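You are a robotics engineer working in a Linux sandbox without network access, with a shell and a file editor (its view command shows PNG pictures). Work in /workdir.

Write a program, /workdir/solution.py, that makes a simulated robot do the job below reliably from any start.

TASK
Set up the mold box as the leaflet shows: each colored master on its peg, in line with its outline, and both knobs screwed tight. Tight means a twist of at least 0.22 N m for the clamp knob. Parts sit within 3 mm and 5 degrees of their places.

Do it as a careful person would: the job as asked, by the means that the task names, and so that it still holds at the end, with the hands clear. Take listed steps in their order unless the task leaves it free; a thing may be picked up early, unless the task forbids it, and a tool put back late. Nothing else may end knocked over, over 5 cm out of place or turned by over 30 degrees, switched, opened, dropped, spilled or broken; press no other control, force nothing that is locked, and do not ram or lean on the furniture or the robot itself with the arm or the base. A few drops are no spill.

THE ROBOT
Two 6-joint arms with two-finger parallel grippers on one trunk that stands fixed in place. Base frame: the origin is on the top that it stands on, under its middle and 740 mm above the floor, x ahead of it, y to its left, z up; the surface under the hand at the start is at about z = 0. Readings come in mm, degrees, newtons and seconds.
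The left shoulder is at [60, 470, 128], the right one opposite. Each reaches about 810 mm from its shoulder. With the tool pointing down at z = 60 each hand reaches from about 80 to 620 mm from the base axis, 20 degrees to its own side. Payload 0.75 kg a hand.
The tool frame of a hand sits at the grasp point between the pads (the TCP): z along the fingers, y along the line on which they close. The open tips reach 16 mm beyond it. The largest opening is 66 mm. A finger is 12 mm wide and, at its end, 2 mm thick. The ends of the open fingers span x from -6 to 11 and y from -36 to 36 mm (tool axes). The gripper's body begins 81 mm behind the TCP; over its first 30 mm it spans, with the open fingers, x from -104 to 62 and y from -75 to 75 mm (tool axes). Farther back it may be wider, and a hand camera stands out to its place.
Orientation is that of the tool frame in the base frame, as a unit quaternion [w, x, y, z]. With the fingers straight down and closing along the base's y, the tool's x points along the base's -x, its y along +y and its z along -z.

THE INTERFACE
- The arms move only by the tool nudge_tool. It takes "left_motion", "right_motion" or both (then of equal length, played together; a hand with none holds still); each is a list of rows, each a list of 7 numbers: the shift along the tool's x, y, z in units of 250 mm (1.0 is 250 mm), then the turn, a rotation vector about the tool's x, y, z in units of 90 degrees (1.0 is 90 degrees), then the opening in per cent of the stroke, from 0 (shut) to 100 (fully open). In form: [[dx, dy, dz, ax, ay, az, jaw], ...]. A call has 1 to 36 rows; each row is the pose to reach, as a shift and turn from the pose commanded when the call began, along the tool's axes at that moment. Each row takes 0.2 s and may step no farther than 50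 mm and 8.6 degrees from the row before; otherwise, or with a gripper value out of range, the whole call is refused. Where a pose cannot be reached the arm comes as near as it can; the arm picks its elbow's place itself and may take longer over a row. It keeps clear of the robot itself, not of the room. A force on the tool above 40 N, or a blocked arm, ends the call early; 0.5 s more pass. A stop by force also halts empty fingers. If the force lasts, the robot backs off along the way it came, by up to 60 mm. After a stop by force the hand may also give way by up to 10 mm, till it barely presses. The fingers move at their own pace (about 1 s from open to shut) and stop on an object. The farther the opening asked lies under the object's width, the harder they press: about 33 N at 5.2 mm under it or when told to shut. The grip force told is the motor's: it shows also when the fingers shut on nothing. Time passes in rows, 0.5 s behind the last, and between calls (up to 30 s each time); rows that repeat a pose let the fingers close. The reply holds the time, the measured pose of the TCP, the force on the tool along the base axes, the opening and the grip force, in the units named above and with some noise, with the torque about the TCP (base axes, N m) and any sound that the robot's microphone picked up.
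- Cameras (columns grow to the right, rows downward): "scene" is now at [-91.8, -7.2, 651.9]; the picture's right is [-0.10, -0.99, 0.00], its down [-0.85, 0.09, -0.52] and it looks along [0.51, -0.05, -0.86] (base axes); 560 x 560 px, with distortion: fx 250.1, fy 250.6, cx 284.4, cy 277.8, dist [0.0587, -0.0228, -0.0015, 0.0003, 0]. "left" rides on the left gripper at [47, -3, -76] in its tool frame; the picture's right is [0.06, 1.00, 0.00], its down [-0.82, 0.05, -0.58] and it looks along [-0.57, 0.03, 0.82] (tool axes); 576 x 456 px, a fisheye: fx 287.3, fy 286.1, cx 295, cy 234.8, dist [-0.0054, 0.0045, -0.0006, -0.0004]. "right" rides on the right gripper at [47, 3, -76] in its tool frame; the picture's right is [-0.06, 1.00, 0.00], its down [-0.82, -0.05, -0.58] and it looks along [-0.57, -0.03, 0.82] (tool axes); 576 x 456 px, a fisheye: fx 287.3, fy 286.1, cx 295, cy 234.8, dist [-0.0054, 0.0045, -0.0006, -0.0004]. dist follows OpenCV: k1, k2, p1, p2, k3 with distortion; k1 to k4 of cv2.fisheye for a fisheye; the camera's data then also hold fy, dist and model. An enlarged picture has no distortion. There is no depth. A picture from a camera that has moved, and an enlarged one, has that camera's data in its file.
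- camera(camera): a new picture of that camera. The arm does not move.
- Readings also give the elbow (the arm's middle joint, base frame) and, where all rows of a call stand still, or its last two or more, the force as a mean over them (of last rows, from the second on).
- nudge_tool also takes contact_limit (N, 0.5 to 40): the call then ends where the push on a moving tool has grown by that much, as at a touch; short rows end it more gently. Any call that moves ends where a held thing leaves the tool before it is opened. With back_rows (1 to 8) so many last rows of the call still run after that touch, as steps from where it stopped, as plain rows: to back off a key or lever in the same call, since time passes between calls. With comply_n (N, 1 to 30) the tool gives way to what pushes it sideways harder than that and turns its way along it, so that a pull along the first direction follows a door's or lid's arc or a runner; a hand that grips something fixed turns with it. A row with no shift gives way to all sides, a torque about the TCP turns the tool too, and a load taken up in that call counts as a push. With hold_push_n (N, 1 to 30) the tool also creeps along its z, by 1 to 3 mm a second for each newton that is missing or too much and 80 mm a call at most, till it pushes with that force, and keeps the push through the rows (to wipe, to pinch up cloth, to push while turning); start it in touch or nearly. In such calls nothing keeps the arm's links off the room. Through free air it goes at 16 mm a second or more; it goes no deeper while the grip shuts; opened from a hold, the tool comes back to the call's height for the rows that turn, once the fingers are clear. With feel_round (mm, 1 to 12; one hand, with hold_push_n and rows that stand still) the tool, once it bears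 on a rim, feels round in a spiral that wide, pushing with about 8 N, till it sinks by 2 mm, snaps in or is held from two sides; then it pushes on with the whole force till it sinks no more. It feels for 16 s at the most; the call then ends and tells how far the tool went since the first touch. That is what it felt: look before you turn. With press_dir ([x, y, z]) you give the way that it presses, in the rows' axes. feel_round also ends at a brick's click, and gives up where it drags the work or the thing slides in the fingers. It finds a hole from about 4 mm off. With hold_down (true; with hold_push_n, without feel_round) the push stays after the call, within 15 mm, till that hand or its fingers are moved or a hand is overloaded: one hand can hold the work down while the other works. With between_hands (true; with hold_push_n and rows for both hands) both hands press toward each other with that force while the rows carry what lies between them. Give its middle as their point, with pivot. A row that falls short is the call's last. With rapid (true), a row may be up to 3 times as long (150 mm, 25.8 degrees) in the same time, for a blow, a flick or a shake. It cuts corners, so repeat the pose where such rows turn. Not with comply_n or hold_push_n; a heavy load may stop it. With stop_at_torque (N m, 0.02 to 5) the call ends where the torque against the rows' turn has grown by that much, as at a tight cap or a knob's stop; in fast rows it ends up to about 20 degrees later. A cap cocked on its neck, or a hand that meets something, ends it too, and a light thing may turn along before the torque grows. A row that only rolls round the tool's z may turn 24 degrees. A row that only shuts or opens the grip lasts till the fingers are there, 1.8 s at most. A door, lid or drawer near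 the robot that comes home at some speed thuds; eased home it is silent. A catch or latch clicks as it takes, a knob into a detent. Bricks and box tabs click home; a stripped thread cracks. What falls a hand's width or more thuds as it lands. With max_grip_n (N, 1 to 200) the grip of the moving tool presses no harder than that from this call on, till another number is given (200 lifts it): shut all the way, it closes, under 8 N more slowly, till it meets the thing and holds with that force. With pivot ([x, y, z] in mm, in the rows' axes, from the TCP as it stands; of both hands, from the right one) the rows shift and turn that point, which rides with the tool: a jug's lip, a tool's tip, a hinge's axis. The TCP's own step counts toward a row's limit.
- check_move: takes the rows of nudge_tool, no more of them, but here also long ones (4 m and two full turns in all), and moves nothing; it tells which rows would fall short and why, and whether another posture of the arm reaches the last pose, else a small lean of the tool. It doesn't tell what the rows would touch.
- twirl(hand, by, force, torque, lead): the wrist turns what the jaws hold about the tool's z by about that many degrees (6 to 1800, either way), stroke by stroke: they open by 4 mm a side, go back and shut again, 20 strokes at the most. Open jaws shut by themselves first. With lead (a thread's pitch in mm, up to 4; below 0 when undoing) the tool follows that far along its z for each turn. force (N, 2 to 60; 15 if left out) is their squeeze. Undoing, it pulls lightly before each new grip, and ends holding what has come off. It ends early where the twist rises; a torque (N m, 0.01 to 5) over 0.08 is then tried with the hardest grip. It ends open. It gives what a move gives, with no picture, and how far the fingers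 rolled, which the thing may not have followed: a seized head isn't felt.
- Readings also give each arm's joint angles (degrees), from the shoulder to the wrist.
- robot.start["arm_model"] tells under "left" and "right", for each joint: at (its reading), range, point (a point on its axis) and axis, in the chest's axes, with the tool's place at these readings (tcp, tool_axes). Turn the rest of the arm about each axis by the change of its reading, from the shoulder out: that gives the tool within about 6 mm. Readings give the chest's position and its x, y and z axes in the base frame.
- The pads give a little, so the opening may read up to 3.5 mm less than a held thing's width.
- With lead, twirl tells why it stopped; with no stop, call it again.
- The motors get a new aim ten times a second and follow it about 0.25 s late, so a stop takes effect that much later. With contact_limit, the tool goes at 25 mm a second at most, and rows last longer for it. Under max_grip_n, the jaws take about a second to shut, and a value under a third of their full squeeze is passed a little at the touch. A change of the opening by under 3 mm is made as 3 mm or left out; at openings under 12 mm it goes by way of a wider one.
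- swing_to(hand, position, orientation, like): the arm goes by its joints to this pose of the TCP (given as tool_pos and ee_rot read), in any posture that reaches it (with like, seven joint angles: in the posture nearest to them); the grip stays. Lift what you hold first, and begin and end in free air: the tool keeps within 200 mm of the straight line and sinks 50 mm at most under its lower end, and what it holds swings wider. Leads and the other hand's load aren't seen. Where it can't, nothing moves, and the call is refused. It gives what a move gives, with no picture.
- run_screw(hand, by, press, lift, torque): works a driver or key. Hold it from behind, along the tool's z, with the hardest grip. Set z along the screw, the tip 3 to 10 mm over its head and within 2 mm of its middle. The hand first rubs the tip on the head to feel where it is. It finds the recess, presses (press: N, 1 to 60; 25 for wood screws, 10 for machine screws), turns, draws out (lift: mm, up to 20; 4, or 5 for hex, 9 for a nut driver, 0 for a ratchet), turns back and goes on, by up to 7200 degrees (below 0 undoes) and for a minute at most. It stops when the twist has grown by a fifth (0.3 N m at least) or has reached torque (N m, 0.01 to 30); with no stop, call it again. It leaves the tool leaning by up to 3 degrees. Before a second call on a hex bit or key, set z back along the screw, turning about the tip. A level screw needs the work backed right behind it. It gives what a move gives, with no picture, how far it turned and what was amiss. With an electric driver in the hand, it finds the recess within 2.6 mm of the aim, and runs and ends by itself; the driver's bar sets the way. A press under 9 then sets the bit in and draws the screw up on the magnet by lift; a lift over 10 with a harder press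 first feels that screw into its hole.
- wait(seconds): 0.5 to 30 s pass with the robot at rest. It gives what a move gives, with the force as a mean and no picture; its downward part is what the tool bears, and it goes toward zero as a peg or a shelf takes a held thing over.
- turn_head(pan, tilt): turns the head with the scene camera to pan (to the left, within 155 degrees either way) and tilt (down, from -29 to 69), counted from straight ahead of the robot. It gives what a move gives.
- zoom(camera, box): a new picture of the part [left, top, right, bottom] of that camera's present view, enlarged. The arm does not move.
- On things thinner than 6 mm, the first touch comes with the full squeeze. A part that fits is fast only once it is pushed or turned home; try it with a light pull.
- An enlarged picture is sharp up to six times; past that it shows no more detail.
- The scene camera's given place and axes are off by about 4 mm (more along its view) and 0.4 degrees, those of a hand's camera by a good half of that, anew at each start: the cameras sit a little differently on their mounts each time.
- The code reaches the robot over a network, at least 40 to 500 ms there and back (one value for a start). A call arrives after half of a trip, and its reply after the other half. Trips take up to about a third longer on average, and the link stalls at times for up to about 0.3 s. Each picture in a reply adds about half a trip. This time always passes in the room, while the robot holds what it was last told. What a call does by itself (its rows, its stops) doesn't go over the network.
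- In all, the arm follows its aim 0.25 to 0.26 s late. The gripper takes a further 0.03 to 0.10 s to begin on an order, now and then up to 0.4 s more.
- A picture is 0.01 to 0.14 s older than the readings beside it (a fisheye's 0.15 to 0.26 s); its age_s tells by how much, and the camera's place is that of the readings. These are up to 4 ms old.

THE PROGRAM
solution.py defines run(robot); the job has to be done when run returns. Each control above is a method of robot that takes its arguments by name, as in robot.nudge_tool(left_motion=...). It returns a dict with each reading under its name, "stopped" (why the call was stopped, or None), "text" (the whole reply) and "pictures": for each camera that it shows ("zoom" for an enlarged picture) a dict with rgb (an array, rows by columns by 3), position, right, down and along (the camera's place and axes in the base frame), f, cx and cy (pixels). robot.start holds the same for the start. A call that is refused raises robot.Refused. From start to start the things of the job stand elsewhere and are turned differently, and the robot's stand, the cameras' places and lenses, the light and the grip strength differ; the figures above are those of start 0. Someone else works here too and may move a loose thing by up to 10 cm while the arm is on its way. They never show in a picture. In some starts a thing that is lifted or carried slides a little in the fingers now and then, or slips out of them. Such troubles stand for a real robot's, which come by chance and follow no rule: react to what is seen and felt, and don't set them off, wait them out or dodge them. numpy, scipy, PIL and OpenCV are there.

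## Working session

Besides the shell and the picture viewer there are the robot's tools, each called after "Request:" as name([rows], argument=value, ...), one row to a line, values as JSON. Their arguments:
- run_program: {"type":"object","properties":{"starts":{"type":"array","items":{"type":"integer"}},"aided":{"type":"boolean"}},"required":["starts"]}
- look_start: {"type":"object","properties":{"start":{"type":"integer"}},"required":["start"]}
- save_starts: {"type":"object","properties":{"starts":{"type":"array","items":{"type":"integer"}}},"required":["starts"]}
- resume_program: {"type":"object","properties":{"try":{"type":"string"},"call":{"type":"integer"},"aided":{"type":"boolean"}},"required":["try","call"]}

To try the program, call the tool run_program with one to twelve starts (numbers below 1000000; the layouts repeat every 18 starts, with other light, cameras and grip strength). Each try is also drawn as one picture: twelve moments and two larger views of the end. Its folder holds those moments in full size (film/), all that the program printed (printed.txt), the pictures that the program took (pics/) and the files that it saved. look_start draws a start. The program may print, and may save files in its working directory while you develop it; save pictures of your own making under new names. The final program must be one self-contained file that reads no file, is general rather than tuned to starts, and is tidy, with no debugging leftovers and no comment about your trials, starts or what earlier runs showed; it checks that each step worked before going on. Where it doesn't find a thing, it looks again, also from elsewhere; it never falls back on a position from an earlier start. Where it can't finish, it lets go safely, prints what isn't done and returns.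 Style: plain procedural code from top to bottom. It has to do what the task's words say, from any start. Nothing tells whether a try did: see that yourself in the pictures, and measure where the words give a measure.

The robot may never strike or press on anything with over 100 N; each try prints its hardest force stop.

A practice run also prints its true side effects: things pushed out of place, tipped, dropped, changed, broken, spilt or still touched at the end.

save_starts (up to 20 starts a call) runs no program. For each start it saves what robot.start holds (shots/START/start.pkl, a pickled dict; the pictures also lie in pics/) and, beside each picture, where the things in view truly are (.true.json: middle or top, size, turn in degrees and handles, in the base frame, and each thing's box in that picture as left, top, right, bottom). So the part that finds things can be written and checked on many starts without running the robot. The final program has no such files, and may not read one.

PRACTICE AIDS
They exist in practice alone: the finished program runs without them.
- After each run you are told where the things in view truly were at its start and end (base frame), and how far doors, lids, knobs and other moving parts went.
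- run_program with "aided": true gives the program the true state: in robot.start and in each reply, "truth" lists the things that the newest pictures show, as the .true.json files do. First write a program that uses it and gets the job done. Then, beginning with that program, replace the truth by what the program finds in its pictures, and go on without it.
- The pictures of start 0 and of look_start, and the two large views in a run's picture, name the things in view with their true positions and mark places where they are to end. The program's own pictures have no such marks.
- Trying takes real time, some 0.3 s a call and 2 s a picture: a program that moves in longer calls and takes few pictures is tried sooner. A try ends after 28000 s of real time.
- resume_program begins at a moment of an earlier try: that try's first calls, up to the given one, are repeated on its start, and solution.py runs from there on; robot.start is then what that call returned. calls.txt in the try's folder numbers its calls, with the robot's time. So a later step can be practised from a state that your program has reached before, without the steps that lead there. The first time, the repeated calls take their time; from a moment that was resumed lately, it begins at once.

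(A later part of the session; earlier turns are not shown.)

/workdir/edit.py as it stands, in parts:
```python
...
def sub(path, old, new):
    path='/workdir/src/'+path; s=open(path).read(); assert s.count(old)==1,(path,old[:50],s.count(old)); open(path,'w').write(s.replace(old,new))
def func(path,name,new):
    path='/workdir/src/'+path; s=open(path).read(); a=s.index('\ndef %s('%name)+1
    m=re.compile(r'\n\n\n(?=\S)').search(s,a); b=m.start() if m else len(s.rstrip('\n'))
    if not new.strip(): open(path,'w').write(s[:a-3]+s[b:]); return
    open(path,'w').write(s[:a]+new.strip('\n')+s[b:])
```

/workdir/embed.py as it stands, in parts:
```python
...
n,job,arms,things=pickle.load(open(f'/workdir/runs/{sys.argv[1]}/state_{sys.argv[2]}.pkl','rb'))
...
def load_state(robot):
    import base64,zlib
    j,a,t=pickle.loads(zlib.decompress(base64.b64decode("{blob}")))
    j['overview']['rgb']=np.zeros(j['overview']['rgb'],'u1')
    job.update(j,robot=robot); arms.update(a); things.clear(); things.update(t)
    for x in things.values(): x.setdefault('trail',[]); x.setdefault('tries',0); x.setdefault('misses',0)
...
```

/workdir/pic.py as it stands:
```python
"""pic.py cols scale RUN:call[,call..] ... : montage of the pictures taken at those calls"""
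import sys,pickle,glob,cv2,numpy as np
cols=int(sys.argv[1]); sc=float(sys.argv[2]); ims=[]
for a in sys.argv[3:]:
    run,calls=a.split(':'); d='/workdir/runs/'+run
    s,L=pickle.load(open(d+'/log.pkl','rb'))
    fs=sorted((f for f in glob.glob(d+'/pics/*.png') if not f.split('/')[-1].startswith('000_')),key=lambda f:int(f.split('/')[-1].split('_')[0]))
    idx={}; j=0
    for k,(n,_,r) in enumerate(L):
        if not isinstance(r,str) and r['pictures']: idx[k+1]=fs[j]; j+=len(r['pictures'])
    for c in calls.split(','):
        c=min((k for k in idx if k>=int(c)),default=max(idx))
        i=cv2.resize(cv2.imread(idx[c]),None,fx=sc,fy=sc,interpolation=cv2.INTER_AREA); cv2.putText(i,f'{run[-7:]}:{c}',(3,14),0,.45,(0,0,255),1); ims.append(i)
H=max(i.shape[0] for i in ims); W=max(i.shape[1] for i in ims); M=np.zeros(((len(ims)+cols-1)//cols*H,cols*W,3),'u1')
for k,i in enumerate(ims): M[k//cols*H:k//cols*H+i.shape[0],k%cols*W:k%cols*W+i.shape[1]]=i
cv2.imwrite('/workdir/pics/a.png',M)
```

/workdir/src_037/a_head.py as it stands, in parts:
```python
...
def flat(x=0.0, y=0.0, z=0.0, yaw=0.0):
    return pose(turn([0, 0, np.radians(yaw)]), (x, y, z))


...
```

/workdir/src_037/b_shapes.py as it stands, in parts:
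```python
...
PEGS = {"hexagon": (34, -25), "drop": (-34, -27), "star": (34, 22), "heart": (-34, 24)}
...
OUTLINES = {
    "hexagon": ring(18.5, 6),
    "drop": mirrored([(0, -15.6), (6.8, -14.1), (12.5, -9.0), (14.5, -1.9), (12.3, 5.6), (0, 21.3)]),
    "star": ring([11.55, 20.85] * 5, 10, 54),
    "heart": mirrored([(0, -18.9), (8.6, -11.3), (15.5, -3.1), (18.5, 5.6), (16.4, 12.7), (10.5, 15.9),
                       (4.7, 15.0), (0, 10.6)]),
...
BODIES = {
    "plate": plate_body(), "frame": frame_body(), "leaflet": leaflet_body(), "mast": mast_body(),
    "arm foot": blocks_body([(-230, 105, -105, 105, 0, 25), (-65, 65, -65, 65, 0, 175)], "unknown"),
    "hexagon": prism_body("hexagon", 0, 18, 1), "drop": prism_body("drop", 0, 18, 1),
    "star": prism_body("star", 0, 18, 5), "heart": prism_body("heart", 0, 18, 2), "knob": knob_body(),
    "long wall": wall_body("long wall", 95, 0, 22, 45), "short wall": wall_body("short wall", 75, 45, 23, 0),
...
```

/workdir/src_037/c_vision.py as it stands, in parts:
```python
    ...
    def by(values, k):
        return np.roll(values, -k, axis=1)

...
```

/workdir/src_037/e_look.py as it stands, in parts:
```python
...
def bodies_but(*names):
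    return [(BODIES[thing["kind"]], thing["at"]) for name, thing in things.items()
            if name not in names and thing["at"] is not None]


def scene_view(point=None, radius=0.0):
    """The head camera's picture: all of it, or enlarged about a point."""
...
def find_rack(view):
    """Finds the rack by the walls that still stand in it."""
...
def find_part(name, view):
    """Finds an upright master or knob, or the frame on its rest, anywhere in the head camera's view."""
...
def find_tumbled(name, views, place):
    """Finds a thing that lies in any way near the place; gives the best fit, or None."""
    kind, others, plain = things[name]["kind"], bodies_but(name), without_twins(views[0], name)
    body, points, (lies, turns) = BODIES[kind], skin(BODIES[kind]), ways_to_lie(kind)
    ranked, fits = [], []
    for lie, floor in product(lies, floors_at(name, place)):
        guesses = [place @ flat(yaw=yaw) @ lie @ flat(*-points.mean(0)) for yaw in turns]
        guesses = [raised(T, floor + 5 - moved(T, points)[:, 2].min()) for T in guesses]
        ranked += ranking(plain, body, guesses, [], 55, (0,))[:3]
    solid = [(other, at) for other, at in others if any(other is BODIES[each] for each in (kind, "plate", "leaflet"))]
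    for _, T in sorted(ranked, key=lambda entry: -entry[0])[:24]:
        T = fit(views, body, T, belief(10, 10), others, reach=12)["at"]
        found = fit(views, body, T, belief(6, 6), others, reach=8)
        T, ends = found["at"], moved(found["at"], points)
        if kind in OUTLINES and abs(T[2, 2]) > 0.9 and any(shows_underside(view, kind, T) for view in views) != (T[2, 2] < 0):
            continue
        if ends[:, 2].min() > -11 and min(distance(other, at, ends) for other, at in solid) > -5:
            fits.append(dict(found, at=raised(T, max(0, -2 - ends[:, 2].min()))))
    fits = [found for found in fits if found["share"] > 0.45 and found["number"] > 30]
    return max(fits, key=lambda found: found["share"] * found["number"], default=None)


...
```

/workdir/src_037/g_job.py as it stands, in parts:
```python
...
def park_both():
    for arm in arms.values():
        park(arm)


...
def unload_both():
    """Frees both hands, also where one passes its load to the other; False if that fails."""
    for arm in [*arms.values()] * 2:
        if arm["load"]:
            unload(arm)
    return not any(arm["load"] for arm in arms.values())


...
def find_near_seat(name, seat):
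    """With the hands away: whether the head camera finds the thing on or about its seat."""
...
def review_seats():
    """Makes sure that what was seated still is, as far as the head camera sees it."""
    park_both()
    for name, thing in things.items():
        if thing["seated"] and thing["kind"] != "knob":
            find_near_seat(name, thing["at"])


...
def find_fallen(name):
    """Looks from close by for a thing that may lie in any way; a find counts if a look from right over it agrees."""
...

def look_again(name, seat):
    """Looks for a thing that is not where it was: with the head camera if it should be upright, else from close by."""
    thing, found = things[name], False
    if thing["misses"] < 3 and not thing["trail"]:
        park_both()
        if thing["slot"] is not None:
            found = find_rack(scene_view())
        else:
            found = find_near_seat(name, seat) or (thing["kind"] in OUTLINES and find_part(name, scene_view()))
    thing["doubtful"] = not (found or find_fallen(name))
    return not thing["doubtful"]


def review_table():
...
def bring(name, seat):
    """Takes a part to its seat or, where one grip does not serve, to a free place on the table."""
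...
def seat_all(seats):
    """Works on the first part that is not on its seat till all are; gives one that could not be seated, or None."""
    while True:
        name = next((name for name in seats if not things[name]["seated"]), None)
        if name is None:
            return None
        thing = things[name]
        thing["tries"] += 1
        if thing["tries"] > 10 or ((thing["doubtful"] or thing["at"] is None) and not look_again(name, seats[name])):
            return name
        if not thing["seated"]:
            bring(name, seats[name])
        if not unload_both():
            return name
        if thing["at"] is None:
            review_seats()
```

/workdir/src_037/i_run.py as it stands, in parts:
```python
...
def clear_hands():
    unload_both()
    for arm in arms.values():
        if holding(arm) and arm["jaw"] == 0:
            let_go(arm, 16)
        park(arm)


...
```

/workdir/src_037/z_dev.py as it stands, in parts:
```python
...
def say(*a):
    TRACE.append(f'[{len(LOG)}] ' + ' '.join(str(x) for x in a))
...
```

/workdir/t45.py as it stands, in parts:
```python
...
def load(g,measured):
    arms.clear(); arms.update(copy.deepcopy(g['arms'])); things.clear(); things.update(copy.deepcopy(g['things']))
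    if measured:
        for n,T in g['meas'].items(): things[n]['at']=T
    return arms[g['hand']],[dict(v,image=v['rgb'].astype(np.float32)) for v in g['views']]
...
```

Request:
run_program(starts=[69,70,71,72,73,74,75,76,77])

```text
start 69: the program ran to its end; ended at 1783 s after 636 calls; force stops 0; side effects: none; picture: runs/037_start69/film.png
truly, at the start (base frame, mm): heart master middle [436.0, -98.0, 9.0], turned 157.0 degrees; star master middle [419.0, -170.0, 9.0], turned 131.0 degrees; drop master middle [353.0, -385.0, 9.0], turned 46.0 degrees; hexagon master middle [85.0, -17.0, 9.0], turned -131.0 degrees; long wall middle [331.0, 359.0, 29.0], turned -96.0 degrees; short wall middle [290.0, 363.0, 29.0], turned -96.0 degrees; long wall middle [415.0, 351.0, 29.0], turned -96.0 degrees; short wall middle [373.0, 355.0, 29.0], turned -96.0 degrees; clamp frame middle [306.0, -213.0, 18.0], turned -89.0 degrees; clamp knob middle [162.0, 82.0, 10.0], turned -2.0 degrees; clamp knob middle [553.0, 398.0, 10.0], turned -119.0 degrees; frame rest middle [306.0, -213.0, 7.0], turned -89.0 degrees; wall rack middle [352.0, 357.0, 9.0], turned -96.0 degrees; leaflet middle [609.0, 101.0, 133.0], turned -82.0 degrees
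truly, at the end (base frame, mm): heart master middle [307.0, 84.0, 27.0], turned -90.0 degrees; star master middle [306.0, 15.0, 27.0], turned 126.0 degrees; drop master middle [261.0, 84.0, 27.0], turned -89.0 degrees; hexagon master middle [260.0, 16.0, 27.0], turned 150.0 degrees; long wall middle [231.0, 50.0, 34.0], turned -90.0 degrees; short wall middle [285.0, 124.0, 34.0], turned 0.0 degrees; long wall middle [340.0, 50.0, 34.0], turned -90.0 degrees; short wall middle [285.0, -25.0, 34.0], turned 0.0 degrees; clamp frame middle [285.0, 51.0, 61.0], turned -90.0 degrees; clamp knob middle [285.0, -52.0, 74.0], turned -22.0 degrees; clamp knob middle [285.0, 152.0, 74.0], turned -74.0 degrees; wall rack middle [347.0, 357.0, 9.0], turned -97.0 degrees; frame rest middle [306.0, -213.0, 7.0], turned -89.0 degrees
The mold box is set up and both knobs are tight.

start 70: the program ran to its end; ended at 1674 s after 616 calls; force stops 0; side effects: none; picture: runs/037_start70/film.png
truly, at the start (base frame, mm): heart master middle [330.0, -433.0, 9.0], turned 96.0 degrees; star master middle [362.0, -314.0, 9.0], turned 35.0 degrees; drop master middle [398.0, -78.0, 9.0], turned 106.0 degrees; hexagon master middle [428.0, -155.0, 9.0], turned 63.0 degrees; long wall middle [212.0, 252.0, 29.0], turned -91.0 degrees; short wall middle [170.0, 253.0, 29.0], turned -91.0 degrees; long wall middle [296.0, 250.0, 29.0], turned -91.0 degrees; short wall middle [254.0, 251.0, 29.0], turned -91.0 degrees; clamp frame middle [213.0, -272.0, 18.0], turned -84.0 degrees; clamp knob middle [372.0, 64.0, 10.0], turned -124.0 degrees; clamp knob middle [111.0, 156.0, 10.0], turned -90.0 degrees; wall rack middle [233.0, 251.0, 9.0], turned -91.0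 degrees; frame rest middle [213.0, -271.0, 7.0], turned -84.0 degrees; leaflet middle [578.0, -42.0, 133.0], turned -87.0 degrees
truly, at the end (base frame, mm): heart master middle [257.0, -16.0, 27.0], turned -90.0 degrees; star master middle [255.0, -83.0, 27.0], turned 54.0 degrees; drop master middle [210.0, -16.0, 27.0], turned -89.0 degrees; hexagon master middle [210.0, -84.0, 27.0], turned 30.0 degrees; long wall middle [181.0, -50.0, 34.0], turned -90.0 degrees; short wall middle [236.0, 24.0, 34.0], turned 0.0 degrees; long wall middle [290.0, -50.0, 34.0], turned -90.0 degrees; short wall middle [235.0, -125.0, 34.0], turned 180.0 degrees; clamp frame middle [235.0, -49.0, 61.0], turned -90.0 degrees; clamp knob middle [235.0, -152.0, 74.0], turned -111.0 degrees; clamp knob middle [235.0, 52.0, 74.0], turned 11.0 degrees; frame rest middle [213.0, -271.0, 7.0], turned -84.0 degrees; wall rack middle [227.0, 253.0, 9.0], turned -91.0 degrees
The mold box is set up and both knobs are tight.

start 71: the program ran to its end; ended at 1522 s after 366 calls; force stops 0; side effects: none; picture: runs/037_start71/film.png
truly, at the start (base frame, mm): heart master middle [382.0, -262.0, 9.0], turned 100.0 degrees; star master middle [108.0, -230.0, 9.0], turned 40.0 degrees; drop master middle [408.0, -381.0, 9.0], turned -34.0 degrees; hexagon master middle [228.0, -454.0, 9.0], turned -54.0 degrees; long wall middle [214.0, 265.0, 29.0], turned -70.0 degrees; short wall middle [175.0, 251.0, 29.0], turned -70.0 degrees; long wall middle [293.0, 294.0, 29.0], turned -70.0 degrees; short wall middle [254.0, 280.0, 29.0], turned -70.0 degrees; clamp frame middle [252.0, -271.0, 18.0], turned -97.0 degrees; clamp knob middle [110.0, 28.0, 10.0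], turned 128.0 degrees; clamp knob middle [388.0, 316.0, 10.0], turned 129.0 degrees; leaflet middle [556.0, 44.0, 133.0], turned -104.0 degrees; frame rest middle [252.0, -271.0, 7.0], turned -97.0 degrees; wall rack middle [234.0, 273.0, 9.0], turned -70.0 degrees
truly, at the end (base frame, mm): heart master middle [258.0, 34.0, 27.0], turned -89.0 degrees; star master middle [258.0, -32.0, 27.0], turned -18.0 degrees; drop master middle [211.0, 34.0, 27.0], turned -90.0 degrees; hexagon master middle [210.0, -34.0, 27.0], turned 30.0 degrees; long wall middle [180.0, 0.0, 35.0], turned -90.0 degrees; short wall middle [234.0, 74.0, 35.0], turned 0.0 degrees; long wall middle [289.0, 0.0, 35.0], turned -90.0 degrees; short wall middle [235.0, -75.0, 35.0], turned 0.0 degrees; clamp frame middle [236.0, 0.0, 61.0], turned -90.0 degrees; clamp knob middle [110.0, 28.0, 10.0], turned 128.0 degrees; clamp knob middle [388.0, 316.0, 10.0], turned 129.0 degrees; frame rest middle [252.0, -271.0, 7.0], turned -97.0 degrees; wall rack middle [229.0, 271.0, 9.0], turned -70.0 degrees
Not done: the long wall is not in its place, and the steps after it are left.

start 72: the program ran to its end; ended at 1665 s after 573 calls; force stops 0; side effects: none; picture: runs/037_start72/film.png
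truly, at the start (base frame, mm): heart master middle [7.0, -194.0, 9.0], turned 49.0 degrees; star master middle [545.0, -288.0, 9.0], turned -133.0 degrees; drop master middle [51.0, -95.0, 9.0], turned 44.0 degrees; hexagon master middle [526.0, -353.0, 9.0], turned -165.0 degrees; long wall middle [240.0, 267.0, 29.0], turned -89.0 degrees; short wall middle [198.0, 266.0, 29.0], turned -89.0 degrees; long wall middle [324.0, 268.0, 29.0], turned -89.0 degrees; short wall middle [282.0, 267.0, 29.0], turned -89.0 degrees; clamp frame middle [239.0, -306.0, 18.0], turned -95.0 degrees; clamp knob middle [84.0, 304.0, 10.0], turned 170.0 degrees; clamp knob middle [411.0, 237.0, 10.0], turned -169.0 degrees; wall rack middle [261.0, 267.0, 9.0], turned -89.0 degrees; leaflet middle [573.0, 82.0, 133.0], turned -97.0 degrees; frame rest middle [239.0, -306.0, 7.0], turned -95.0 degrees
truly, at the end (base frame, mm): heart master middle [258.0, 34.0, 27.0], turned -90.0 degrees; star master middle [259.0, -34.0, 27.0], turned -90.0 degrees; drop master middle [211.0, 34.0, 27.0], turned -90.0 degrees; hexagon master middle [210.0, -34.0, 27.0], turned -150.0 degrees; long wall middle [181.0, 0.0, 34.0], turned -90.0 degrees; short wall middle [236.0, 74.0, 34.0], turned 0.0 degrees; long wall middle [290.0, 0.0, 34.0], turned -90.0 degrees; short wall middle [235.0, -75.0, 34.0], turned 0.0 degrees; clamp frame middle [234.0, 1.0, 61.0], turned -90.0 degrees; clamp knob middle [235.0, 102.0, 74.0], turned -66.0 degrees; clamp knob middle [235.0, -102.0, 74.0], turned -121.0 degrees; frame rest middle [239.0, -306.0, 7.0], turned -95.0 degrees; wall rack middle [255.0, 268.0, 9.0], turned -89.0 degrees; leaflet middle [573.0, 82.0, 133.0], turned -97.0 degrees
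The mold box is set up and both knobs are tight.

start 73: the program ran to its end; ended at 1573 s after 560 calls; force stops 0; side effects: none; picture: runs/037_start73/film.png
truly, at the start (base frame, mm): heart master middle [435.0, -225.0, 9.0], turned -168.0 degrees; star master middle [412.0, 60.0, 9.0], turned 134.0 degrees; drop master middle [453.0, -392.0, 9.0], turned -67.0 degrees; hexagon master middle [388.0, -161.0, 9.0], turned -48.0 degrees; long wall middle [181.0, 248.0, 29.0], turned -79.0 degrees; short wall middle [139.0, 240.0, 29.0], turned -79.0 degrees; long wall middle [263.0, 265.0, 29.0], turned -79.0 degrees; short wall middle [222.0, 257.0, 29.0], turned -79.0 degrees; clamp frame middle [194.0, -262.0, 18.0], turned -120.0 degrees; clamp knob middle [439.0, -53.0, 10.0], turned 154.0 degrees; clamp knob middle [407.0, 194.0, 10.0], turned 122.0 degrees; frame rest middle [193.0, -262.0, 7.0], turned -120.0 degrees; wall rack middle [201.0, 253.0, 9.0], turned -79.0 degrees; leaflet middle [603.0, -82.0, 133.0], turned -87.0 degrees
truly, at the end (base frame, mm): heart master middle [308.0, -16.0, 27.0], turned -90.0 degrees; star master middle [306.0, -82.0, 27.0], turned 54.0 degrees; drop master middle [261.0, -16.0, 27.0], turned -91.0 degrees; hexagon master middle [260.0, -84.0, 27.0], turned 30.0 degrees; long wall middle [231.0, -50.0, 34.0], turned -90.0 degrees; short wall middle [285.0, 24.0, 35.0], turned 0.0 degrees; long wall middle [339.0, -50.0, 34.0], turned -90.0 degrees; short wall middle [285.0, -124.0, 35.0], turned -180.0 degrees; clamp frame middle [284.0, -49.0, 61.0], turned -90.0 degrees; clamp knob middle [285.0, -152.0, 75.0], turned -98.0 degrees; clamp knob middle [285.0, 52.0, 74.0],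 turned -168.0 degrees; frame rest middle [193.0, -262.0, 7.0], turned -120.0 degrees; wall rack middle [196.0, 253.0, 9.0], turned -78.0 degrees
The mold box is set up and both knobs are tight.

start 74: the program ran to its end; ended at 1748 s after 604 calls; force stops 0; side effects: none; picture: runs/037_start74/film.png
truly, at the start (base frame, mm): heart master middle [333.0, -146.0, 9.0], turned 168.0 degrees; star master middle [470.0, -51.0, 9.0], turned 15.0 degrees; drop master middle [412.0, -242.0, 9.0], turned -107.0 degrees; hexagon master middle [482.0, -402.0, 9.0], turned -153.0 degrees; long wall middle [322.0, 314.0, 29.0], turned -109.0 degrees; short wall middle [282.0, 328.0, 29.0], turned -109.0 degrees; long wall middle [401.0, 287.0, 29.0], turned -109.0 degrees; short wall middle [361.0, 301.0, 29.0], turned -109.0 degrees; clamp frame middle [171.0, -251.0, 18.0], turned -59.0 degrees; clamp knob middle [476.0, 266.0, 10.0], turned 42.0 degrees; clamp knob middle [149.0, 159.0, 10.0], turned -159.0 degrees; wall rack middle [342.0, 307.0, 9.0], turned -109.0 degrees; frame rest middle [171.0, -251.0, 7.0], turned -59.0 degrees; leaflet middle [633.0, 106.0, 133.0], turned -88.0 degrees
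truly, at the end (base frame, mm): heart master middle [307.0, 84.0, 27.0], turned -91.0 degrees; star master middle [305.0, 17.0, 27.0], turned 53.0 degrees; drop master middle [260.0, 84.0, 27.0], turned -92.0 degrees; hexagon master middle [260.0, 16.0, 27.0], turned -151.0 degrees; long wall middle [231.0, 50.0, 34.0], turned -90.0 degrees; short wall middle [285.0, 124.0, 34.0], turned 0.0 degrees; long wall middle [340.0, 50.0, 34.0], turned -90.0 degrees; short wall middle [285.0, -24.0, 34.0], turned 0.0 degrees; clamp frame middle [285.0, 50.0, 61.0], turned -90.0 degrees; clamp knob middle [285.0, 152.0, 74.0], turned 163.0 degrees; clamp knob middle [285.0, -52.0, 74.0], turned -37.0 degrees; wall rack middle [337.0, 309.0, 9.0], turned -109.0 degrees; frame rest middle [171.0, -251.0, 7.0], turned -59.0 degrees
The mold box is set up and both knobs are tight.

start 75: the program ran to its end; ended at 1634 s after 577 calls; force stops 0; side effects: none; picture: runs/037_start75/film.png
truly, at the start (base frame, mm): heart master middle [488.0, -388.0, 9.0], turned 92.0 degrees; star master middle [43.0, -212.0, 9.0], turned 35.0 degrees; drop master middle [159.0, -20.0, 9.0], turned -134.0 degrees; hexagon master middle [153.0, -155.0, 9.0], turned -119.0 degrees; long wall middle [145.0, 236.0, 29.0], turned -104.0 degrees; short wall middle [104.0, 246.0, 29.0], turned -104.0 degrees; long wall middle [227.0, 215.0, 29.0], turned -104.0 degrees; short wall middle [186.0, 226.0, 29.0], turned -104.0 degrees; clamp frame middle [333.0, -321.0, 18.0], turned -80.0 degrees; clamp knob middle [479.0, 308.0, 10.0], turned -64.0 degrees; clamp knob middle [446.0, 0.0, 10.0], turned 17.0 degrees; frame rest middle [333.0, -321.0, 7.0], turned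 -80.0 degrees; wall rack middle [165.0, 231.0, 9.0], turned -104.0 degrees; leaflet middle [627.0, -87.0, 133.0], turned -84.0 degrees
truly, at the end (base frame, mm): heart master middle [308.0, -16.0, 27.0], turned -90.0 degrees; star master middle [307.0, -82.0, 27.0], turned -17.0 degrees; drop master middle [261.0, -16.0, 27.0], turned -90.0 degrees; hexagon master middle [260.0, -84.0, 27.0], turned -90.0 degrees; long wall middle [231.0, -50.0, 34.0], turned -90.0 degrees; short wall middle [285.0, 24.0, 35.0], turned 0.0 degrees; long wall middle [340.0, -50.0, 35.0], turned -90.0 degrees; short wall middle [285.0, -124.0, 35.0], turned 180.0 degrees; clamp frame middle [285.0, -50.0, 61.0], turned -90.0 degrees; clamp knob middle [285.0, 52.0, 74.0], turned 41.0 degrees; clamp knob middle [285.0, -152.0, 74.0], turned 164.0 degrees; frame rest middle [333.0, -321.0, 7.0], turned -80.0 degrees; wall rack middle [161.0, 233.0, 9.0], turned -104.0 degrees
The mold box is set up and both knobs are tight.

start 76: the program ran to its end; ended at 1611 s after 616 calls; force stops 0; side effects: none; picture: runs/037_start76/film.png
truly, at the start (base frame, mm): heart master middle [535.0, -350.0, 9.0], turned -23.0 degrees; star master middle [122.0, -43.0, 9.0], turned 47.0 degrees; drop master middle [457.0, -329.0, 9.0], turned -150.0 degrees; hexagon master middle [426.0, -91.0, 9.0], turned -160.0 degrees; long wall middle [342.0, 346.0, 29.0], turned -76.0 degrees; short wall middle [301.0, 336.0, 29.0], turned -76.0 degrees; long wall middle [423.0, 367.0, 29.0], turned -76.0 degrees; short wall middle [382.0, 357.0, 29.0], turned -76.0 degrees; clamp frame middle [201.0, -269.0, 18.0], turned -74.0 degrees; clamp knob middle [549.0, 355.0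, 10.0], turned -93.0 degrees; clamp knob middle [437.0, 107.0, 10.0], turned -71.0 degrees; frame rest middle [201.0, -269.0, 7.0], turned -74.0 degrees; leaflet middle [593.0, 72.0, 133.0], turned -94.0 degrees; wall rack middle [362.0, 352.0, 9.0], turned -76.0 degrees
truly, at the end (base frame, mm): heart master middle [307.0, 84.0, 27.0], turned -90.0 degrees; star master middle [305.0, 17.0, 27.0], turned 53.0 degrees; drop master middle [261.0, 84.0, 27.0], turned -90.0 degrees; hexagon master middle [260.0, 16.0, 27.0], turned 149.0 degrees; long wall middle [230.0, 50.0, 34.0], turned -90.0 degrees; short wall middle [285.0, 124.0, 34.0], turned 0.0 degrees; long wall middle [339.0, 50.0, 34.0], turned -90.0 degrees; short wall middle [285.0, -25.0, 34.0], turned 0.0 degrees; clamp frame middle [285.0, 51.0, 61.0], turned -90.0 degrees; clamp knob middle [285.0, 152.0, 74.0], turned 126.0 degrees; clamp knob middle [285.0, -52.0, 74.0], turned 122.0 degrees; wall rack middle [356.0, 351.0, 9.0], turned -76.0 degrees; frame rest middle [201.0, -269.0, 7.0], turned -74.0 degrees
The mold box is set up and both knobs are tight.

start 77: the program ran to its end; ended at 1788 s after 589 calls; force stops 0; side effects: none; picture: runs/037_start77/film.png
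truly, at the start (base frame, mm): heart master middle [435.0, -411.0, 9.0], turned 16.0 degrees; star master middle [90.0, -140.0, 9.0], turned -146.0 degrees; drop master middle [365.0, -412.0, 9.0], turned -123.0 degrees; hexagon master middle [419.0, -264.0, 9.0], turned 92.0 degrees; long wall middle [312.0, 287.0, 29.0], turned -87.0 degrees; short wall middle [270.0, 285.0, 29.0], turned -87.0 degrees; long wall middle [396.0, 291.0, 29.0], turned -87.0 degrees; short wall middle [354.0, 289.0, 29.0], turned -87.0 degrees; clamp frame middle [278.0, -224.0, 18.0], turned -84.0 degrees; clamp knob middle [210.0, 175.0, 10.0], turned -78.0 degrees; clamp knob middle [446.0, 116.0, 10.0], turned -51.0 degrees; frame rest middle [278.0, -224.0, 7.0], turned -84.0 degrees; leaflet middle [592.0, 35.0, 133.0], turned -91.0 degrees; wall rack middle [333.0, 288.0, 9.0], turned -87.0 degrees
truly, at the end (base frame, mm): heart master middle [308.0, 34.0, 27.0], turned -89.0 degrees; star master middle [306.0, -35.0, 27.0], turned 126.0 degrees; drop master middle [261.0, 34.0, 27.0], turned -90.0 degrees; hexagon master middle [260.0, -34.0, 27.0], turned 150.0 degrees; long wall middle [231.0, 0.0, 34.0], turned -90.0 degrees; short wall middle [285.0, 74.0, 35.0], turned 0.0 degrees; long wall middle [339.0, 0.0, 34.0], turned -90.0 degrees; short wall middle [285.0, -74.0, 35.0], turned 0.0 degrees; clamp frame middle [285.0, 1.0, 61.0], turned -90.0 degrees; clamp knob middle [285.0, 102.0, 74.0], turned 42.0 degrees; clamp knob middle [285.0, -102.0, 75.0], turned 92.0 degrees; wall rack middle [324.0, 289.0, 9.0], turned -90.0 degrees; frame rest middle [278.0, -224.0, 7.0], turned -84.0 degrees
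The mold box is set up and both knobs are tight.
```

```bash
cd /workdir; cp -r src src_037; python summ.py 037; awk -F'[][]' '$2>=215' runs/037_start71/trace.txt | grep -vE "sight_load|settle|travel \(True" | cut -c1-170 | head -70
```

```text
69 |he p2 |dr p5! p5! down look |dr p2 |st p2 |he p2 |lo2 p4 |lo1 p4 |sh2 p5 |sh1 p5 |fr p3 |kn1 p3 |kn2 p2 t.16 t.40 t.39 t.32
70 |he p3 |dr p2 |st p2 |he p2 |lo2 p2 |lo1 p2 |sh2 down |sh2 p5 |sh1 p5 |fr p5 |kn2 down |kn2!pick@307 look |kn2 p2 |kn1 p2 t.15 t.42 t.48 t.51
71 |he p2 |dr p2 |st p2 |he p4 |lo2 p4 |lo1 p2 |sh2 p5 |sh1 p5 |fr STOP@259:left look look look look look look look look look
72 |he p2 |dr p2 |st p2 |he p3 |lo2 p3 |lo1 p4 |sh2 p5 |sh1 p5 |fr p5 |kn2 down |kn2 p2 |kn1 p2 t.15 t.43 t.48 t.47
73 |he p3 |dr p2 |st p2 |he p2 |lo2 p2 |lo1 p2 |sh2 down |sh2 p5 |sh1 p5 |fr p5 |kn2 p2 |kn1 p2 t.15 t.39 t.45 t.48
74 |he p2 |dr p2 |st p2 |he!pick@107 look |he p2 |lo2 p2 |lo1 p2 |sh2 p7 |sh1 p5 |fr p5 |kn1 down |kn1 p3 |kn2 p2 t.19 t.57 t.42 t.47
75 |he p2 |dr p2 |st!pick@86 look |st p2 |he p3 |lo2 p2 |lo1 p2 |sh2 down |sh2 p5 |sh1 p8 |fr p4 |kn2 down |kn2 p2 |kn1 p2 t.22 t.43 t.47 t.49
76 |he p2 |dr p2 |st p2 seat!@101 look |st p2 |he p3 seat!@142 look |lo2 p2 |lo1 p4 |sh2 p5 |sh1 p5 |fr p4 |kn2 down |kn2 p3 |kn1 down |kn1 p2 t.16 t.47 t.40 t.42
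77 |he p4 |dr p2 |st p2 |he p5! p4 |lo2 p3 |lo1 p2 |sh2 p6 |sh1 p5 |fr p5 |kn2 down |kn2 p2 |kn1 p2 t.17 t.41 t.44 t.44
[216]   fit#115 sight_thing 1.00 125 [-5.3 -3.   1.2 -0.4  0.2  0.4]
[220] pick ('short wall 1', True, ('left', 2.0, array([-22.,   0.,  36.]), 'lean', 14, 18, array([240.7,  68.3,  12. ,  -0.3])), 7.4) 
[222]   fit#116 sight_plate 0.89 268 [-0.3 -0.5  0.1 -0.3  0.   0.1]
[229]   push 11 [-0.5 -0.6 34.6  0.1  0.1  0.2] F [ 1.7 -4.1  0. ] w 7.4
[230]   push 12 [-0.5  0.4 20.9 -0.  -0.  -0.1] F [ 0.2  0.6 -1.9] w 7.4
[231]   push 12 [ 0.4 -0.   6.2  0.3  0.1 -0.2] F [ 1.6 -3.  -0.7] w 7.4
[232]   push 13 [ 0.4 -0.5  0.9 -0.7 -0.3 -0.2] F [-4.6  7.6  7.8] w 7.4
[233]   push 5 [ 0.4 -0.6  0.8 -0.7 -0.3 -0.3] F [-0.4  3.9  9.5] w 7.4
[233] press_home (True, array([ 0.4, -0.6,  0.8, -0.7, -0.3, -0.3])) 
[235] put ('', True) 
[236]   fit#118 sight_plate 0.85 216 [ 0.4 -0.4  0.2  0.  -0.1  0.2]
[237]   fit#119 check_seat 0.82 142 [ 0.4 -0.4 -0.6 -0.1 -0.4 -0.1]
[237] check_seat ('short wall 1', True, array([ 0.4, -0.4, -0.6, -0.1, -0.4, -0.1])) 
[237] STATE shortwall1
[240]   fit#120 sight_thing 0.80 198 [-1.1  0.1  0.3  0.3 -0.2 -0. ]
[244] pick ('frame', True, ('right', 1.2, array([-7., 57., 16.]), 'lean', 0, 18, array([240.3,  -6.2,  57. ,  89.7])), 13.3) 
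[246]   fit#121 sight_plate 0.80 141 [ 0.1  0.5  0.1 -0.   0.  -0. ]
[250]   fit#138 sight_plate 0.76 153 [0.1 0.5 0.3 0.  0.1 0. ]
[255]   fit#140 sight_plate 0.74 117 [ 0.3 -0.5  0.4 -0.1  0.1 -0.2]
[259] STOP nudge_tool stopped in row 5 (right hand): the held thing left the tool; the commanded pose is now the measured one clock: 754.3 left_tool_pos: [290.1, 402.2, 2
[259] put ('', False) (10.1s)
[259] stand_on_table ('', None) 
[260] unload ('', None) 
[263]   fit#142 find_near_seat 0.31 40 [ 0.1  0.2 -0.1 -0.2  0.1  0.1]
[263] find_near_seat ('short wall 1', False, True) 
[264]   fit#143 find_near_seat 0.18 23 [-0.1  0.4  0.5 -0.1 -0.1  0. ]
[264] find_near_seat ('long wall 1', False, False) 
[265]   fit#144 find_near_seat 0.34 46 [ 0.2  1.3 -0.1  1.6 -0.2  0. ]
[265] find_near_seat ('short wall 2', False, True) 
[266]   fit#145 find_near_seat 0.22 33 [-4.5 -0.1 -0.5  0.2 -0.2  3.4]
[266] find_near_seat ('long wall 2', False, False) 
[267]   fit#146 find_near_seat 0.83 45 [ 0.5 -0.1  0.1 -0.1 -0.3 -0.3]
[267] find_near_seat ('hexagon', True, np.True_) 
[268]   fit#147 find_near_seat 0.77 34 [-0.1  0.4  0.   0.  -0.   0.2]
[268] find_near_seat ('drop', False, np.True_) 
[269]   fit#148 find_near_seat 1.00 71 [ 0.5  0.  -0.1 -0.1  0.3 -0.1]
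[269] find_near_seat ('star', True, np.True_) 
[270]   fit#149 find_near_seat 1.00 56 [ 0.6  0.1 -0.3 -0.   0.9  1.8]
[270] find_near_seat ('heart', True, np.True_) 
[270] review_seats ('', None) 
[271]   fit#150 find_near_seat 0.18 27 [-4.4 -0.5 -0.5  0.3 -0.2  3.5]
[271] find_near_seat ('long wall 2', False, False) 
[275] find_tumbled (array([294.9,  -7.1,   0. , -90.2]), None) (61.9s)
[281] find_tumbled (array([193.8, -93.1,   0. ,   0. ]), ('0.91', 61, array([164.5, -32.1,  33.4,  89.9,   1.4, 132. ]))) (60.6s)
[285] find_tumbled (array([179.1, -32.5,   0. ,  89.9]), ('0.99', 92, array([159.7, -36.1,   7.4,  89.8,   0.1,  90.7]))) (73.6s)
[285] find_fallen ('long wall 2', True) (197.0s)
[285] look_again ('long wall 2', True) (197.1s)
[287]   fit#295 find_near_seat 0.24 36 [-4.3 -0.6 -0.6  0.5 -0.2  3.7]
[287] find_near_seat ('long wall 2', False, False) 
[291] find_tumbled (array([179.3, -36.1,   0. ,  89.8]), ('0.95', 184, array([159.5, -35.9,   8.5,  89.8,  -0.2,  92.2]))) (72.5s)
[295] find_tumbled (array([179.1, -35.9,   0. ,  89.8]), ('0.98', 128, array([159.6, -36.2,   7.8,  89.8,  -0. ,  91. ]))) (72.2s)
[295] find_fallen ('long wall 2', True) (144.9s)
[295] look_again ('long wall 2', True) (145.1s)
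[297]   fit#392 find_near_seat 0.25 38 [-4.5 -0.6 -0.3  0.1 -0.2  3.4]
[297] find_near_seat ('long wall 2', False, False) 
[301] find_tumbled (array([179.2, -36.2,   0. ,  89.8]), ('0.92', 133, array([159.6, -35.8,   8.4,  89.8,  -0.1,  91.8]))) (71.6s)
[305] find_tumbled (array([179.2, -35.9,   0. ,  89.8]), ('0.96', 192, array([159.7, -36.2,   8.2,  89.7,  -0.1,  91.4]))) (75.8s)
[305] find_fallen ('long wall 2', True) (147.6s)
[305] look_again ('long wall 2', True) (147.8s)
[307]   fit#489 find_near_seat 0.23 35 [-4.1 -0.6 -0.6  0.4 -0.2  3.5]
[307] find_near_seat ('long wall 2', False, False) 
[311] find_tumbled (array([179.3, -36.3,   0. ,  89.7]), ('0.90', 144, array([159.6, -35.9,   8.7,  89.8,  -0.2,  91. ]))) (74.5s)
[315] find_tumbled (array([179.2, -36. ,   0. ,  89.8]), ('0.95', 197, array([159.7, -36. ,   9. ,  89.8,  -0.2,  91.1]))) (75.5s)
[315] find_fallen ('long wall 2', True) (150.3s)
[315] look_again ('long wall 2', True) (150.4s)
[317]   fit#586 find_near_seat 0.24 36 [-4.3 -0.6 -0.6  0.4 -0.2  3.6]
[317] find_near_seat ('long wall 2', False, False) 
[321] find_tumbled (array([179.4, -36. ,   0. ,  89.8]), ('0.95', 138, array([159.4, -35.9,   8.3,  89.8,  -0.1,  91.9]))) (75.2s)
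[325] find_tumbled (array([179. , -36. ,   0. ,  89.8]), ('0.96', 186, array([159.6, -36. ,   8.4,  89.7,  -0.1,  91.5]))) (74.8s)
[325] find_fallen ('long wall 2', True) (150.2s)
```

```bash
cd /workdir && awk -F'[][]' '$2>=244 && $2<=259' runs/037_start71/trace.txt | awk '!/sight_load/ || $4>0.6' | cut -c1-150; python - <<'E'
import pickle,numpy as np
s,L=pickle.load(open('/workdir/runs/037_start71/log.pkl','rb'))
for i in range(241,260):
    n,k,r=L[i]; print(i+1,n,r['right_width'],np.round(r['right_tool_pos']),r['right_force'][2],end=' | ')
E
python pic.py 3 0.8 037_start71:246,247,255,256,264,266
```

```text
[244] pick ('frame', True, ('right', 1.2, array([-7., 57., 16.]), 'lean', 0, 18, array([240.3,  -6.2,  57. ,  89.7])), 13.3) 
[245] travel (True, 'right', array([182.9, -11.8, 111.4]), array([-3.1, -0. , -7.3])) 
[246]   fit#121 sight_plate 0.80 141 [ 0.1  0.5  0.1 -0.   0.  -0. ]
[247]   fit#125 sight_load 0.63 389 [-0.4  1.4 -6.2 -0.4  2.5 -0.5]
[247]   fit#128 sight_load 0.63 391 [-0.5  0.5 -2.  -5.4  2.6 -0.3]
[247]   fit#133 sight_load 0.62 385 [ -0.5   0.6 -12.   -5.3   2.6  -0.3]
[249] settle (True, array([ 0.5,  0.1, -0.7,  0.1, -0. , -0.2]), array([ 0.5,  1.6,  0.7,  1.3, -0.5, -2.5])) 
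[250]   fit#138 sight_plate 0.76 153 [0.1 0.5 0.3 0.  0.1 0. ]
[251]   fit#139 sight_load 0.67 422 [-0.4 -0.2 -4.1 -2.   2.8  0.1]
[254] settle (True, array([-0.4, -0.3, -0.1,  0. ,  0.2, -0.2]), array([-0.2,  1.4,  1. ,  0.7, -0.9, -2.2])) 
[255]   fit#140 sight_plate 0.74 117 [ 0.3 -0.5  0.4 -0.1  0.1 -0.2]
[257] settle (True, array([-0.4, -0.5, -0.6, -0.1,  0. ,  0.4]), array([-0.2,  1.5,  0.4,  0.3, -0.7, -0.1])) 
[259] STOP nudge_tool stopped in row 5 (right hand): the held thing left the tool; the commanded pose is now the measured one clock: 754.3 left_tool_p
[259] settle (False, array([-2.8,  1.3, -2.8, -0.3,  0.5, -0.3]), array([ 0.8,  1.1,  1.9,  0.3, -1. ,  0.3])) 
[259] put ('', False) (10.1s)
[259] stand_on_table ('', None) 
242 nudge_tool 31.9 [ 191. -269.   30.] -0.5 | 243 nudge_tool 13.3 [ 191. -269.   30.] -0.1 | 244 nudge_tool 13.3 [ 190. -273.   59.] -2.4 | 245 nudge_tool 13.3 [178.  -6. 118.] 0.5 | Traceback (most recent call last):
  File "<stdin>", line 4, in <module>
KeyError: 'right_width'
```

View /workdir/pics/a.png

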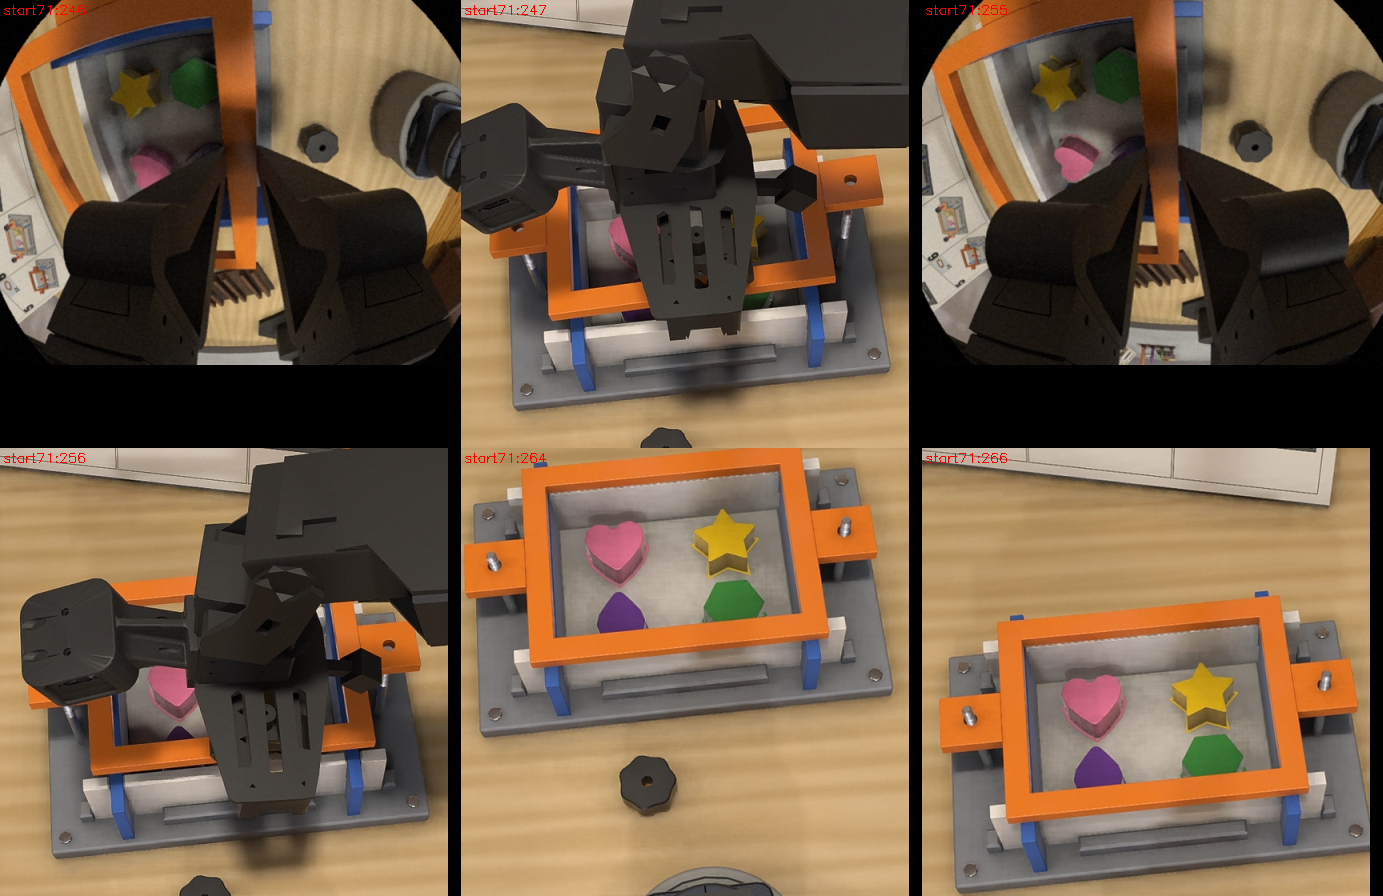

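```bash
cd /workdir && python - <<'E'
from edit import *
func('g_job.py', 'look_again', '''def look_again(name, seat):
    """Looks for a thing that is not where it was: with the head camera if it should be upright, else from close by."""
    thing, found = things[name], False
    if thing["misses"] < 3:
        park_both()
        if thing["slot"] is not None:
            found = find_rack(scene_view())
        else:
            upright = thing["kind"] in OUTLINES and not thing["trail"]
            found = find_near_seat(name, seat) or (upright and find_part(name, scene_view()))
    thing["doubtful"] = not (found or find_fallen(name))
    return not thing["doubtful"]
''')
sub('g_job.py', '''        thing["tries"] += 1
        if thing["tries"] > 10 or ((thing["doubtful"] or thing["at"] is None) and not look_again(name, seats[name])):
            return name
        if not thing["seated"]:
            bring(name, seats[name])
        if not unload_both():
            return name
        if thing["at"] is None:
            review_seats()''', '''        thing["tries"] += 1
        fallen = thing["at"] is None
        if thing["tries"] > 12 or ((thing["doubtful"] or fallen) and not look_again(name, seats[name])):
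            return name
        if fallen:
            review_seats()
        elif not thing["seated"]:
            bring(name, seats[name])
        if not unload_both():
            return name''')
sub('e_look.py', '''    solid = [(other, at) for other, at in others if any(other is BODIES[each] for each in (kind, "plate", "leaflet"))]
''', '''    solid = bodies_but(name, *(other for other, thing in things.items()
                               if not thing["seated"] and thing["kind"] not in (kind, "plate", "leaflet")))
''')
E
grep -n "def find_near_seat" -A 20 src/g_job.py | head -24
cat > main9.py <<'E'
def dev_main(robot):
    load_state(robot)
    plate = things["plate"]["at"]
    unload_both()
    seats = {kind: plate @ flat(*peg, 16) for kind, peg in PEGS.items()}
    seats.update({"long wall 2": plate @ flat(0, 54.5, 10), "long wall 1": plate @ flat(0, -54.5, 10),
                  "short wall 2": plate @ flat(74.5, 0, 10, 90), "short wall 1": plate @ flat(-74.5, 0, 10, 90),
                  "frame": plate @ flat(0, 0, 55)})
    say('MISSING', seat_all(seats))
    clear_hands()
E
python mkstate.py 037_start71 259 && python embed.py 037_start71 c259 main9.py
```

```text
272:def find_near_seat(name, seat):
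273-    """With the hands away: whether the head camera finds the thing on or about its seat."""
274-    thing, others, known = things[name], bodies_but(name), belief((4, 4, 1), (1, 1, 8))
275-    kind = thing["kind"]
276-    view = scene_view(seat[:3, 3], 40 if kind in OUTLINES else 130)
277-    found = fit([view], STANDING[kind], seat, known, others, search=4, turns=(-4, 0, 4))
278-    if found["share"] < 0.25 and found["expected"] > 60:
279-        thing.update(seated=False, doubtful=True)
280-    if found["share"] < 0.6 and kind in OUTLINES:
281-        guesses = all_round(seat[:3, 3], 360 / SYMMETRY[kind], (seat[2, 3],), 16)
282-        found = identify(view, STANDING[kind], guesses, others, 8, (-4, 0, 4), known)
283-    if found["share"] < 0.55 or found["number"] < 40:
284-        return False
285-    seated = is_at(name, seat, found["at"])
286-    thing.update(at=seat if seated else found["at"], seated=seated, doubtful=False)
287-    return True
288-
289-
290-def review_seats():
291-    """Makes sure that what was seated still is, as far as the head camera sees it."""
292-    park_both()
{'left': (None, 16.4, False), 'right': ('frame', 0.0, True)} ['[259] settle (False, array([-2.8,  1.3, -2.8, -0.3,  0.5, -0.3]), array([ 0.8,  1.1,  1.9,  0.3, -1. ,  0.3])) ', "[259] put ('', False) (8.2s)"]
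resume at call 259
```

Request:
resume_program(try="runs/037_start71", call=259)

```text
start 71: the program ran to its end; ended at 765 s after 13 calls; force stops 0; side effects: none; picture: runs/038_start71/film.png
truly, at the start (base frame, mm): heart master middle [382.0, -262.0, 9.0], turned 100.0 degrees; star master middle [108.0, -230.0, 9.0], turned 40.0 degrees; drop master middle [408.0, -381.0, 9.0], turned -34.0 degrees; hexagon master middle [228.0, -454.0, 9.0], turned -54.0 degrees; long wall middle [214.0, 265.0, 29.0], turned -70.0 degrees; short wall middle [175.0, 251.0, 29.0], turned -70.0 degrees; long wall middle [293.0, 294.0, 29.0], turned -70.0 degrees; short wall middle [254.0, 280.0, 29.0], turned -70.0 degrees; clamp frame middle [252.0, -271.0, 18.0], turned -97.0 degrees; clamp knob middle [110.0, 28.0, 10.0], turned 128.0 degrees; clamp knob middle [388.0, 316.0, 10.0], turned 129.0 degrees; leaflet middle [556.0, 44.0, 133.0], turned -104.0 degrees; frame rest middle [252.0, -271.0, 7.0], turned -97.0 degrees; wall rack middle [234.0, 273.0, 9.0], turned -70.0 degrees
truly, at the end (base frame, mm): heart master middle [258.0, 34.0, 27.0], turned -89.0 degrees; star master middle [258.0, -32.0, 27.0], turned -18.0 degrees; drop master middle [211.0, 34.0, 27.0], turned -90.0 degrees; hexagon master middle [210.0, -34.0, 27.0], turned 30.0 degrees; long wall middle [180.0, 0.0, 35.0], turned -90.0 degrees; short wall middle [234.0, 74.0, 35.0], turned 0.0 degrees; long wall middle [289.0, 0.0, 35.0], turned -90.0 degrees; short wall middle [235.0, -75.0, 35.0], turned 0.0 degrees; clamp frame middle [236.0, 0.0, 61.0], turned -90.0 degrees; clamp knob middle [110.0, 28.0, 10.0], turned 128.0 degrees; clamp knob middle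 [388.0, 316.0, 10.0], turned 129.0 degrees; frame rest middle [252.0, -271.0, 7.0], turned -97.0 degrees; wall rack middle [229.0, 271.0, 9.0], turned -70.0 degrees
```

```bash
cd /workdir; cut -c1-150 runs/038_start71/trace.txt | head -40
```

```text
[0] stand_on_table ('', None) 
[1] unload ('', None) 
[2] travel (True, 'right', array([ 300., -400.,  240.]), array([-2.4, -1. , -3.9])) 
[4]   fit#0 find_near_seat 0.73 348 [0.4 0.2 1.4 0.  0.3 0. ]
[4] find_near_seat ('frame', True, np.True_) 
[4] look_again ('frame', True) 
[5]   fit#1 find_near_seat 0.95 39 [ 0.1  0.3 -0.1 -0.1  0.1  0.1]
[5] find_near_seat ('short wall 1', False, True) 
[6]   fit#2 find_near_seat 0.92 23 [-0.1  0.4  0.5 -0.1 -0.1  0. ]
[6] find_near_seat ('long wall 1', False, True) 
[7]   fit#3 find_near_seat 0.96 46 [ 0.2  1.3 -0.1  1.6 -0.2  0. ]
[7] find_near_seat ('short wall 2', True, np.True_) 
[8]   fit#4 find_near_seat 0.92 67 [0.5 0.7 0.5 0.4 0.4 0. ]
[8] find_near_seat ('long wall 2', True, np.True_) 
[9]   fit#5 find_near_seat 0.73 348 [0.4 0.2 1.4 0.  0.3 0. ]
[9] find_near_seat ('frame', True, np.True_) 
[10]   fit#6 find_near_seat 0.96 45 [ 0.5 -0.1  0.1 -0.1 -0.3 -0.3]
[10] find_near_seat ('hexagon', True, np.True_) 
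[11]   fit#7 find_near_seat 0.87 34 [-0.1  0.4  0.   0.  -0.   0.2]
[11] find_near_seat ('drop', False, np.True_) 
[12]   fit#8 find_near_seat 1.00 71 [ 0.5  0.  -0.1 -0.1  0.3 -0.1]
[12] find_near_seat ('star', True, np.True_) 
[13]   fit#9 find_near_seat 1.00 56 [ 0.6  0.1 -0.3 -0.   0.9  1.8]
[13] find_near_seat ('heart', True, np.True_) 
[13] review_seats ('', None) 
[13] MISSING None
```

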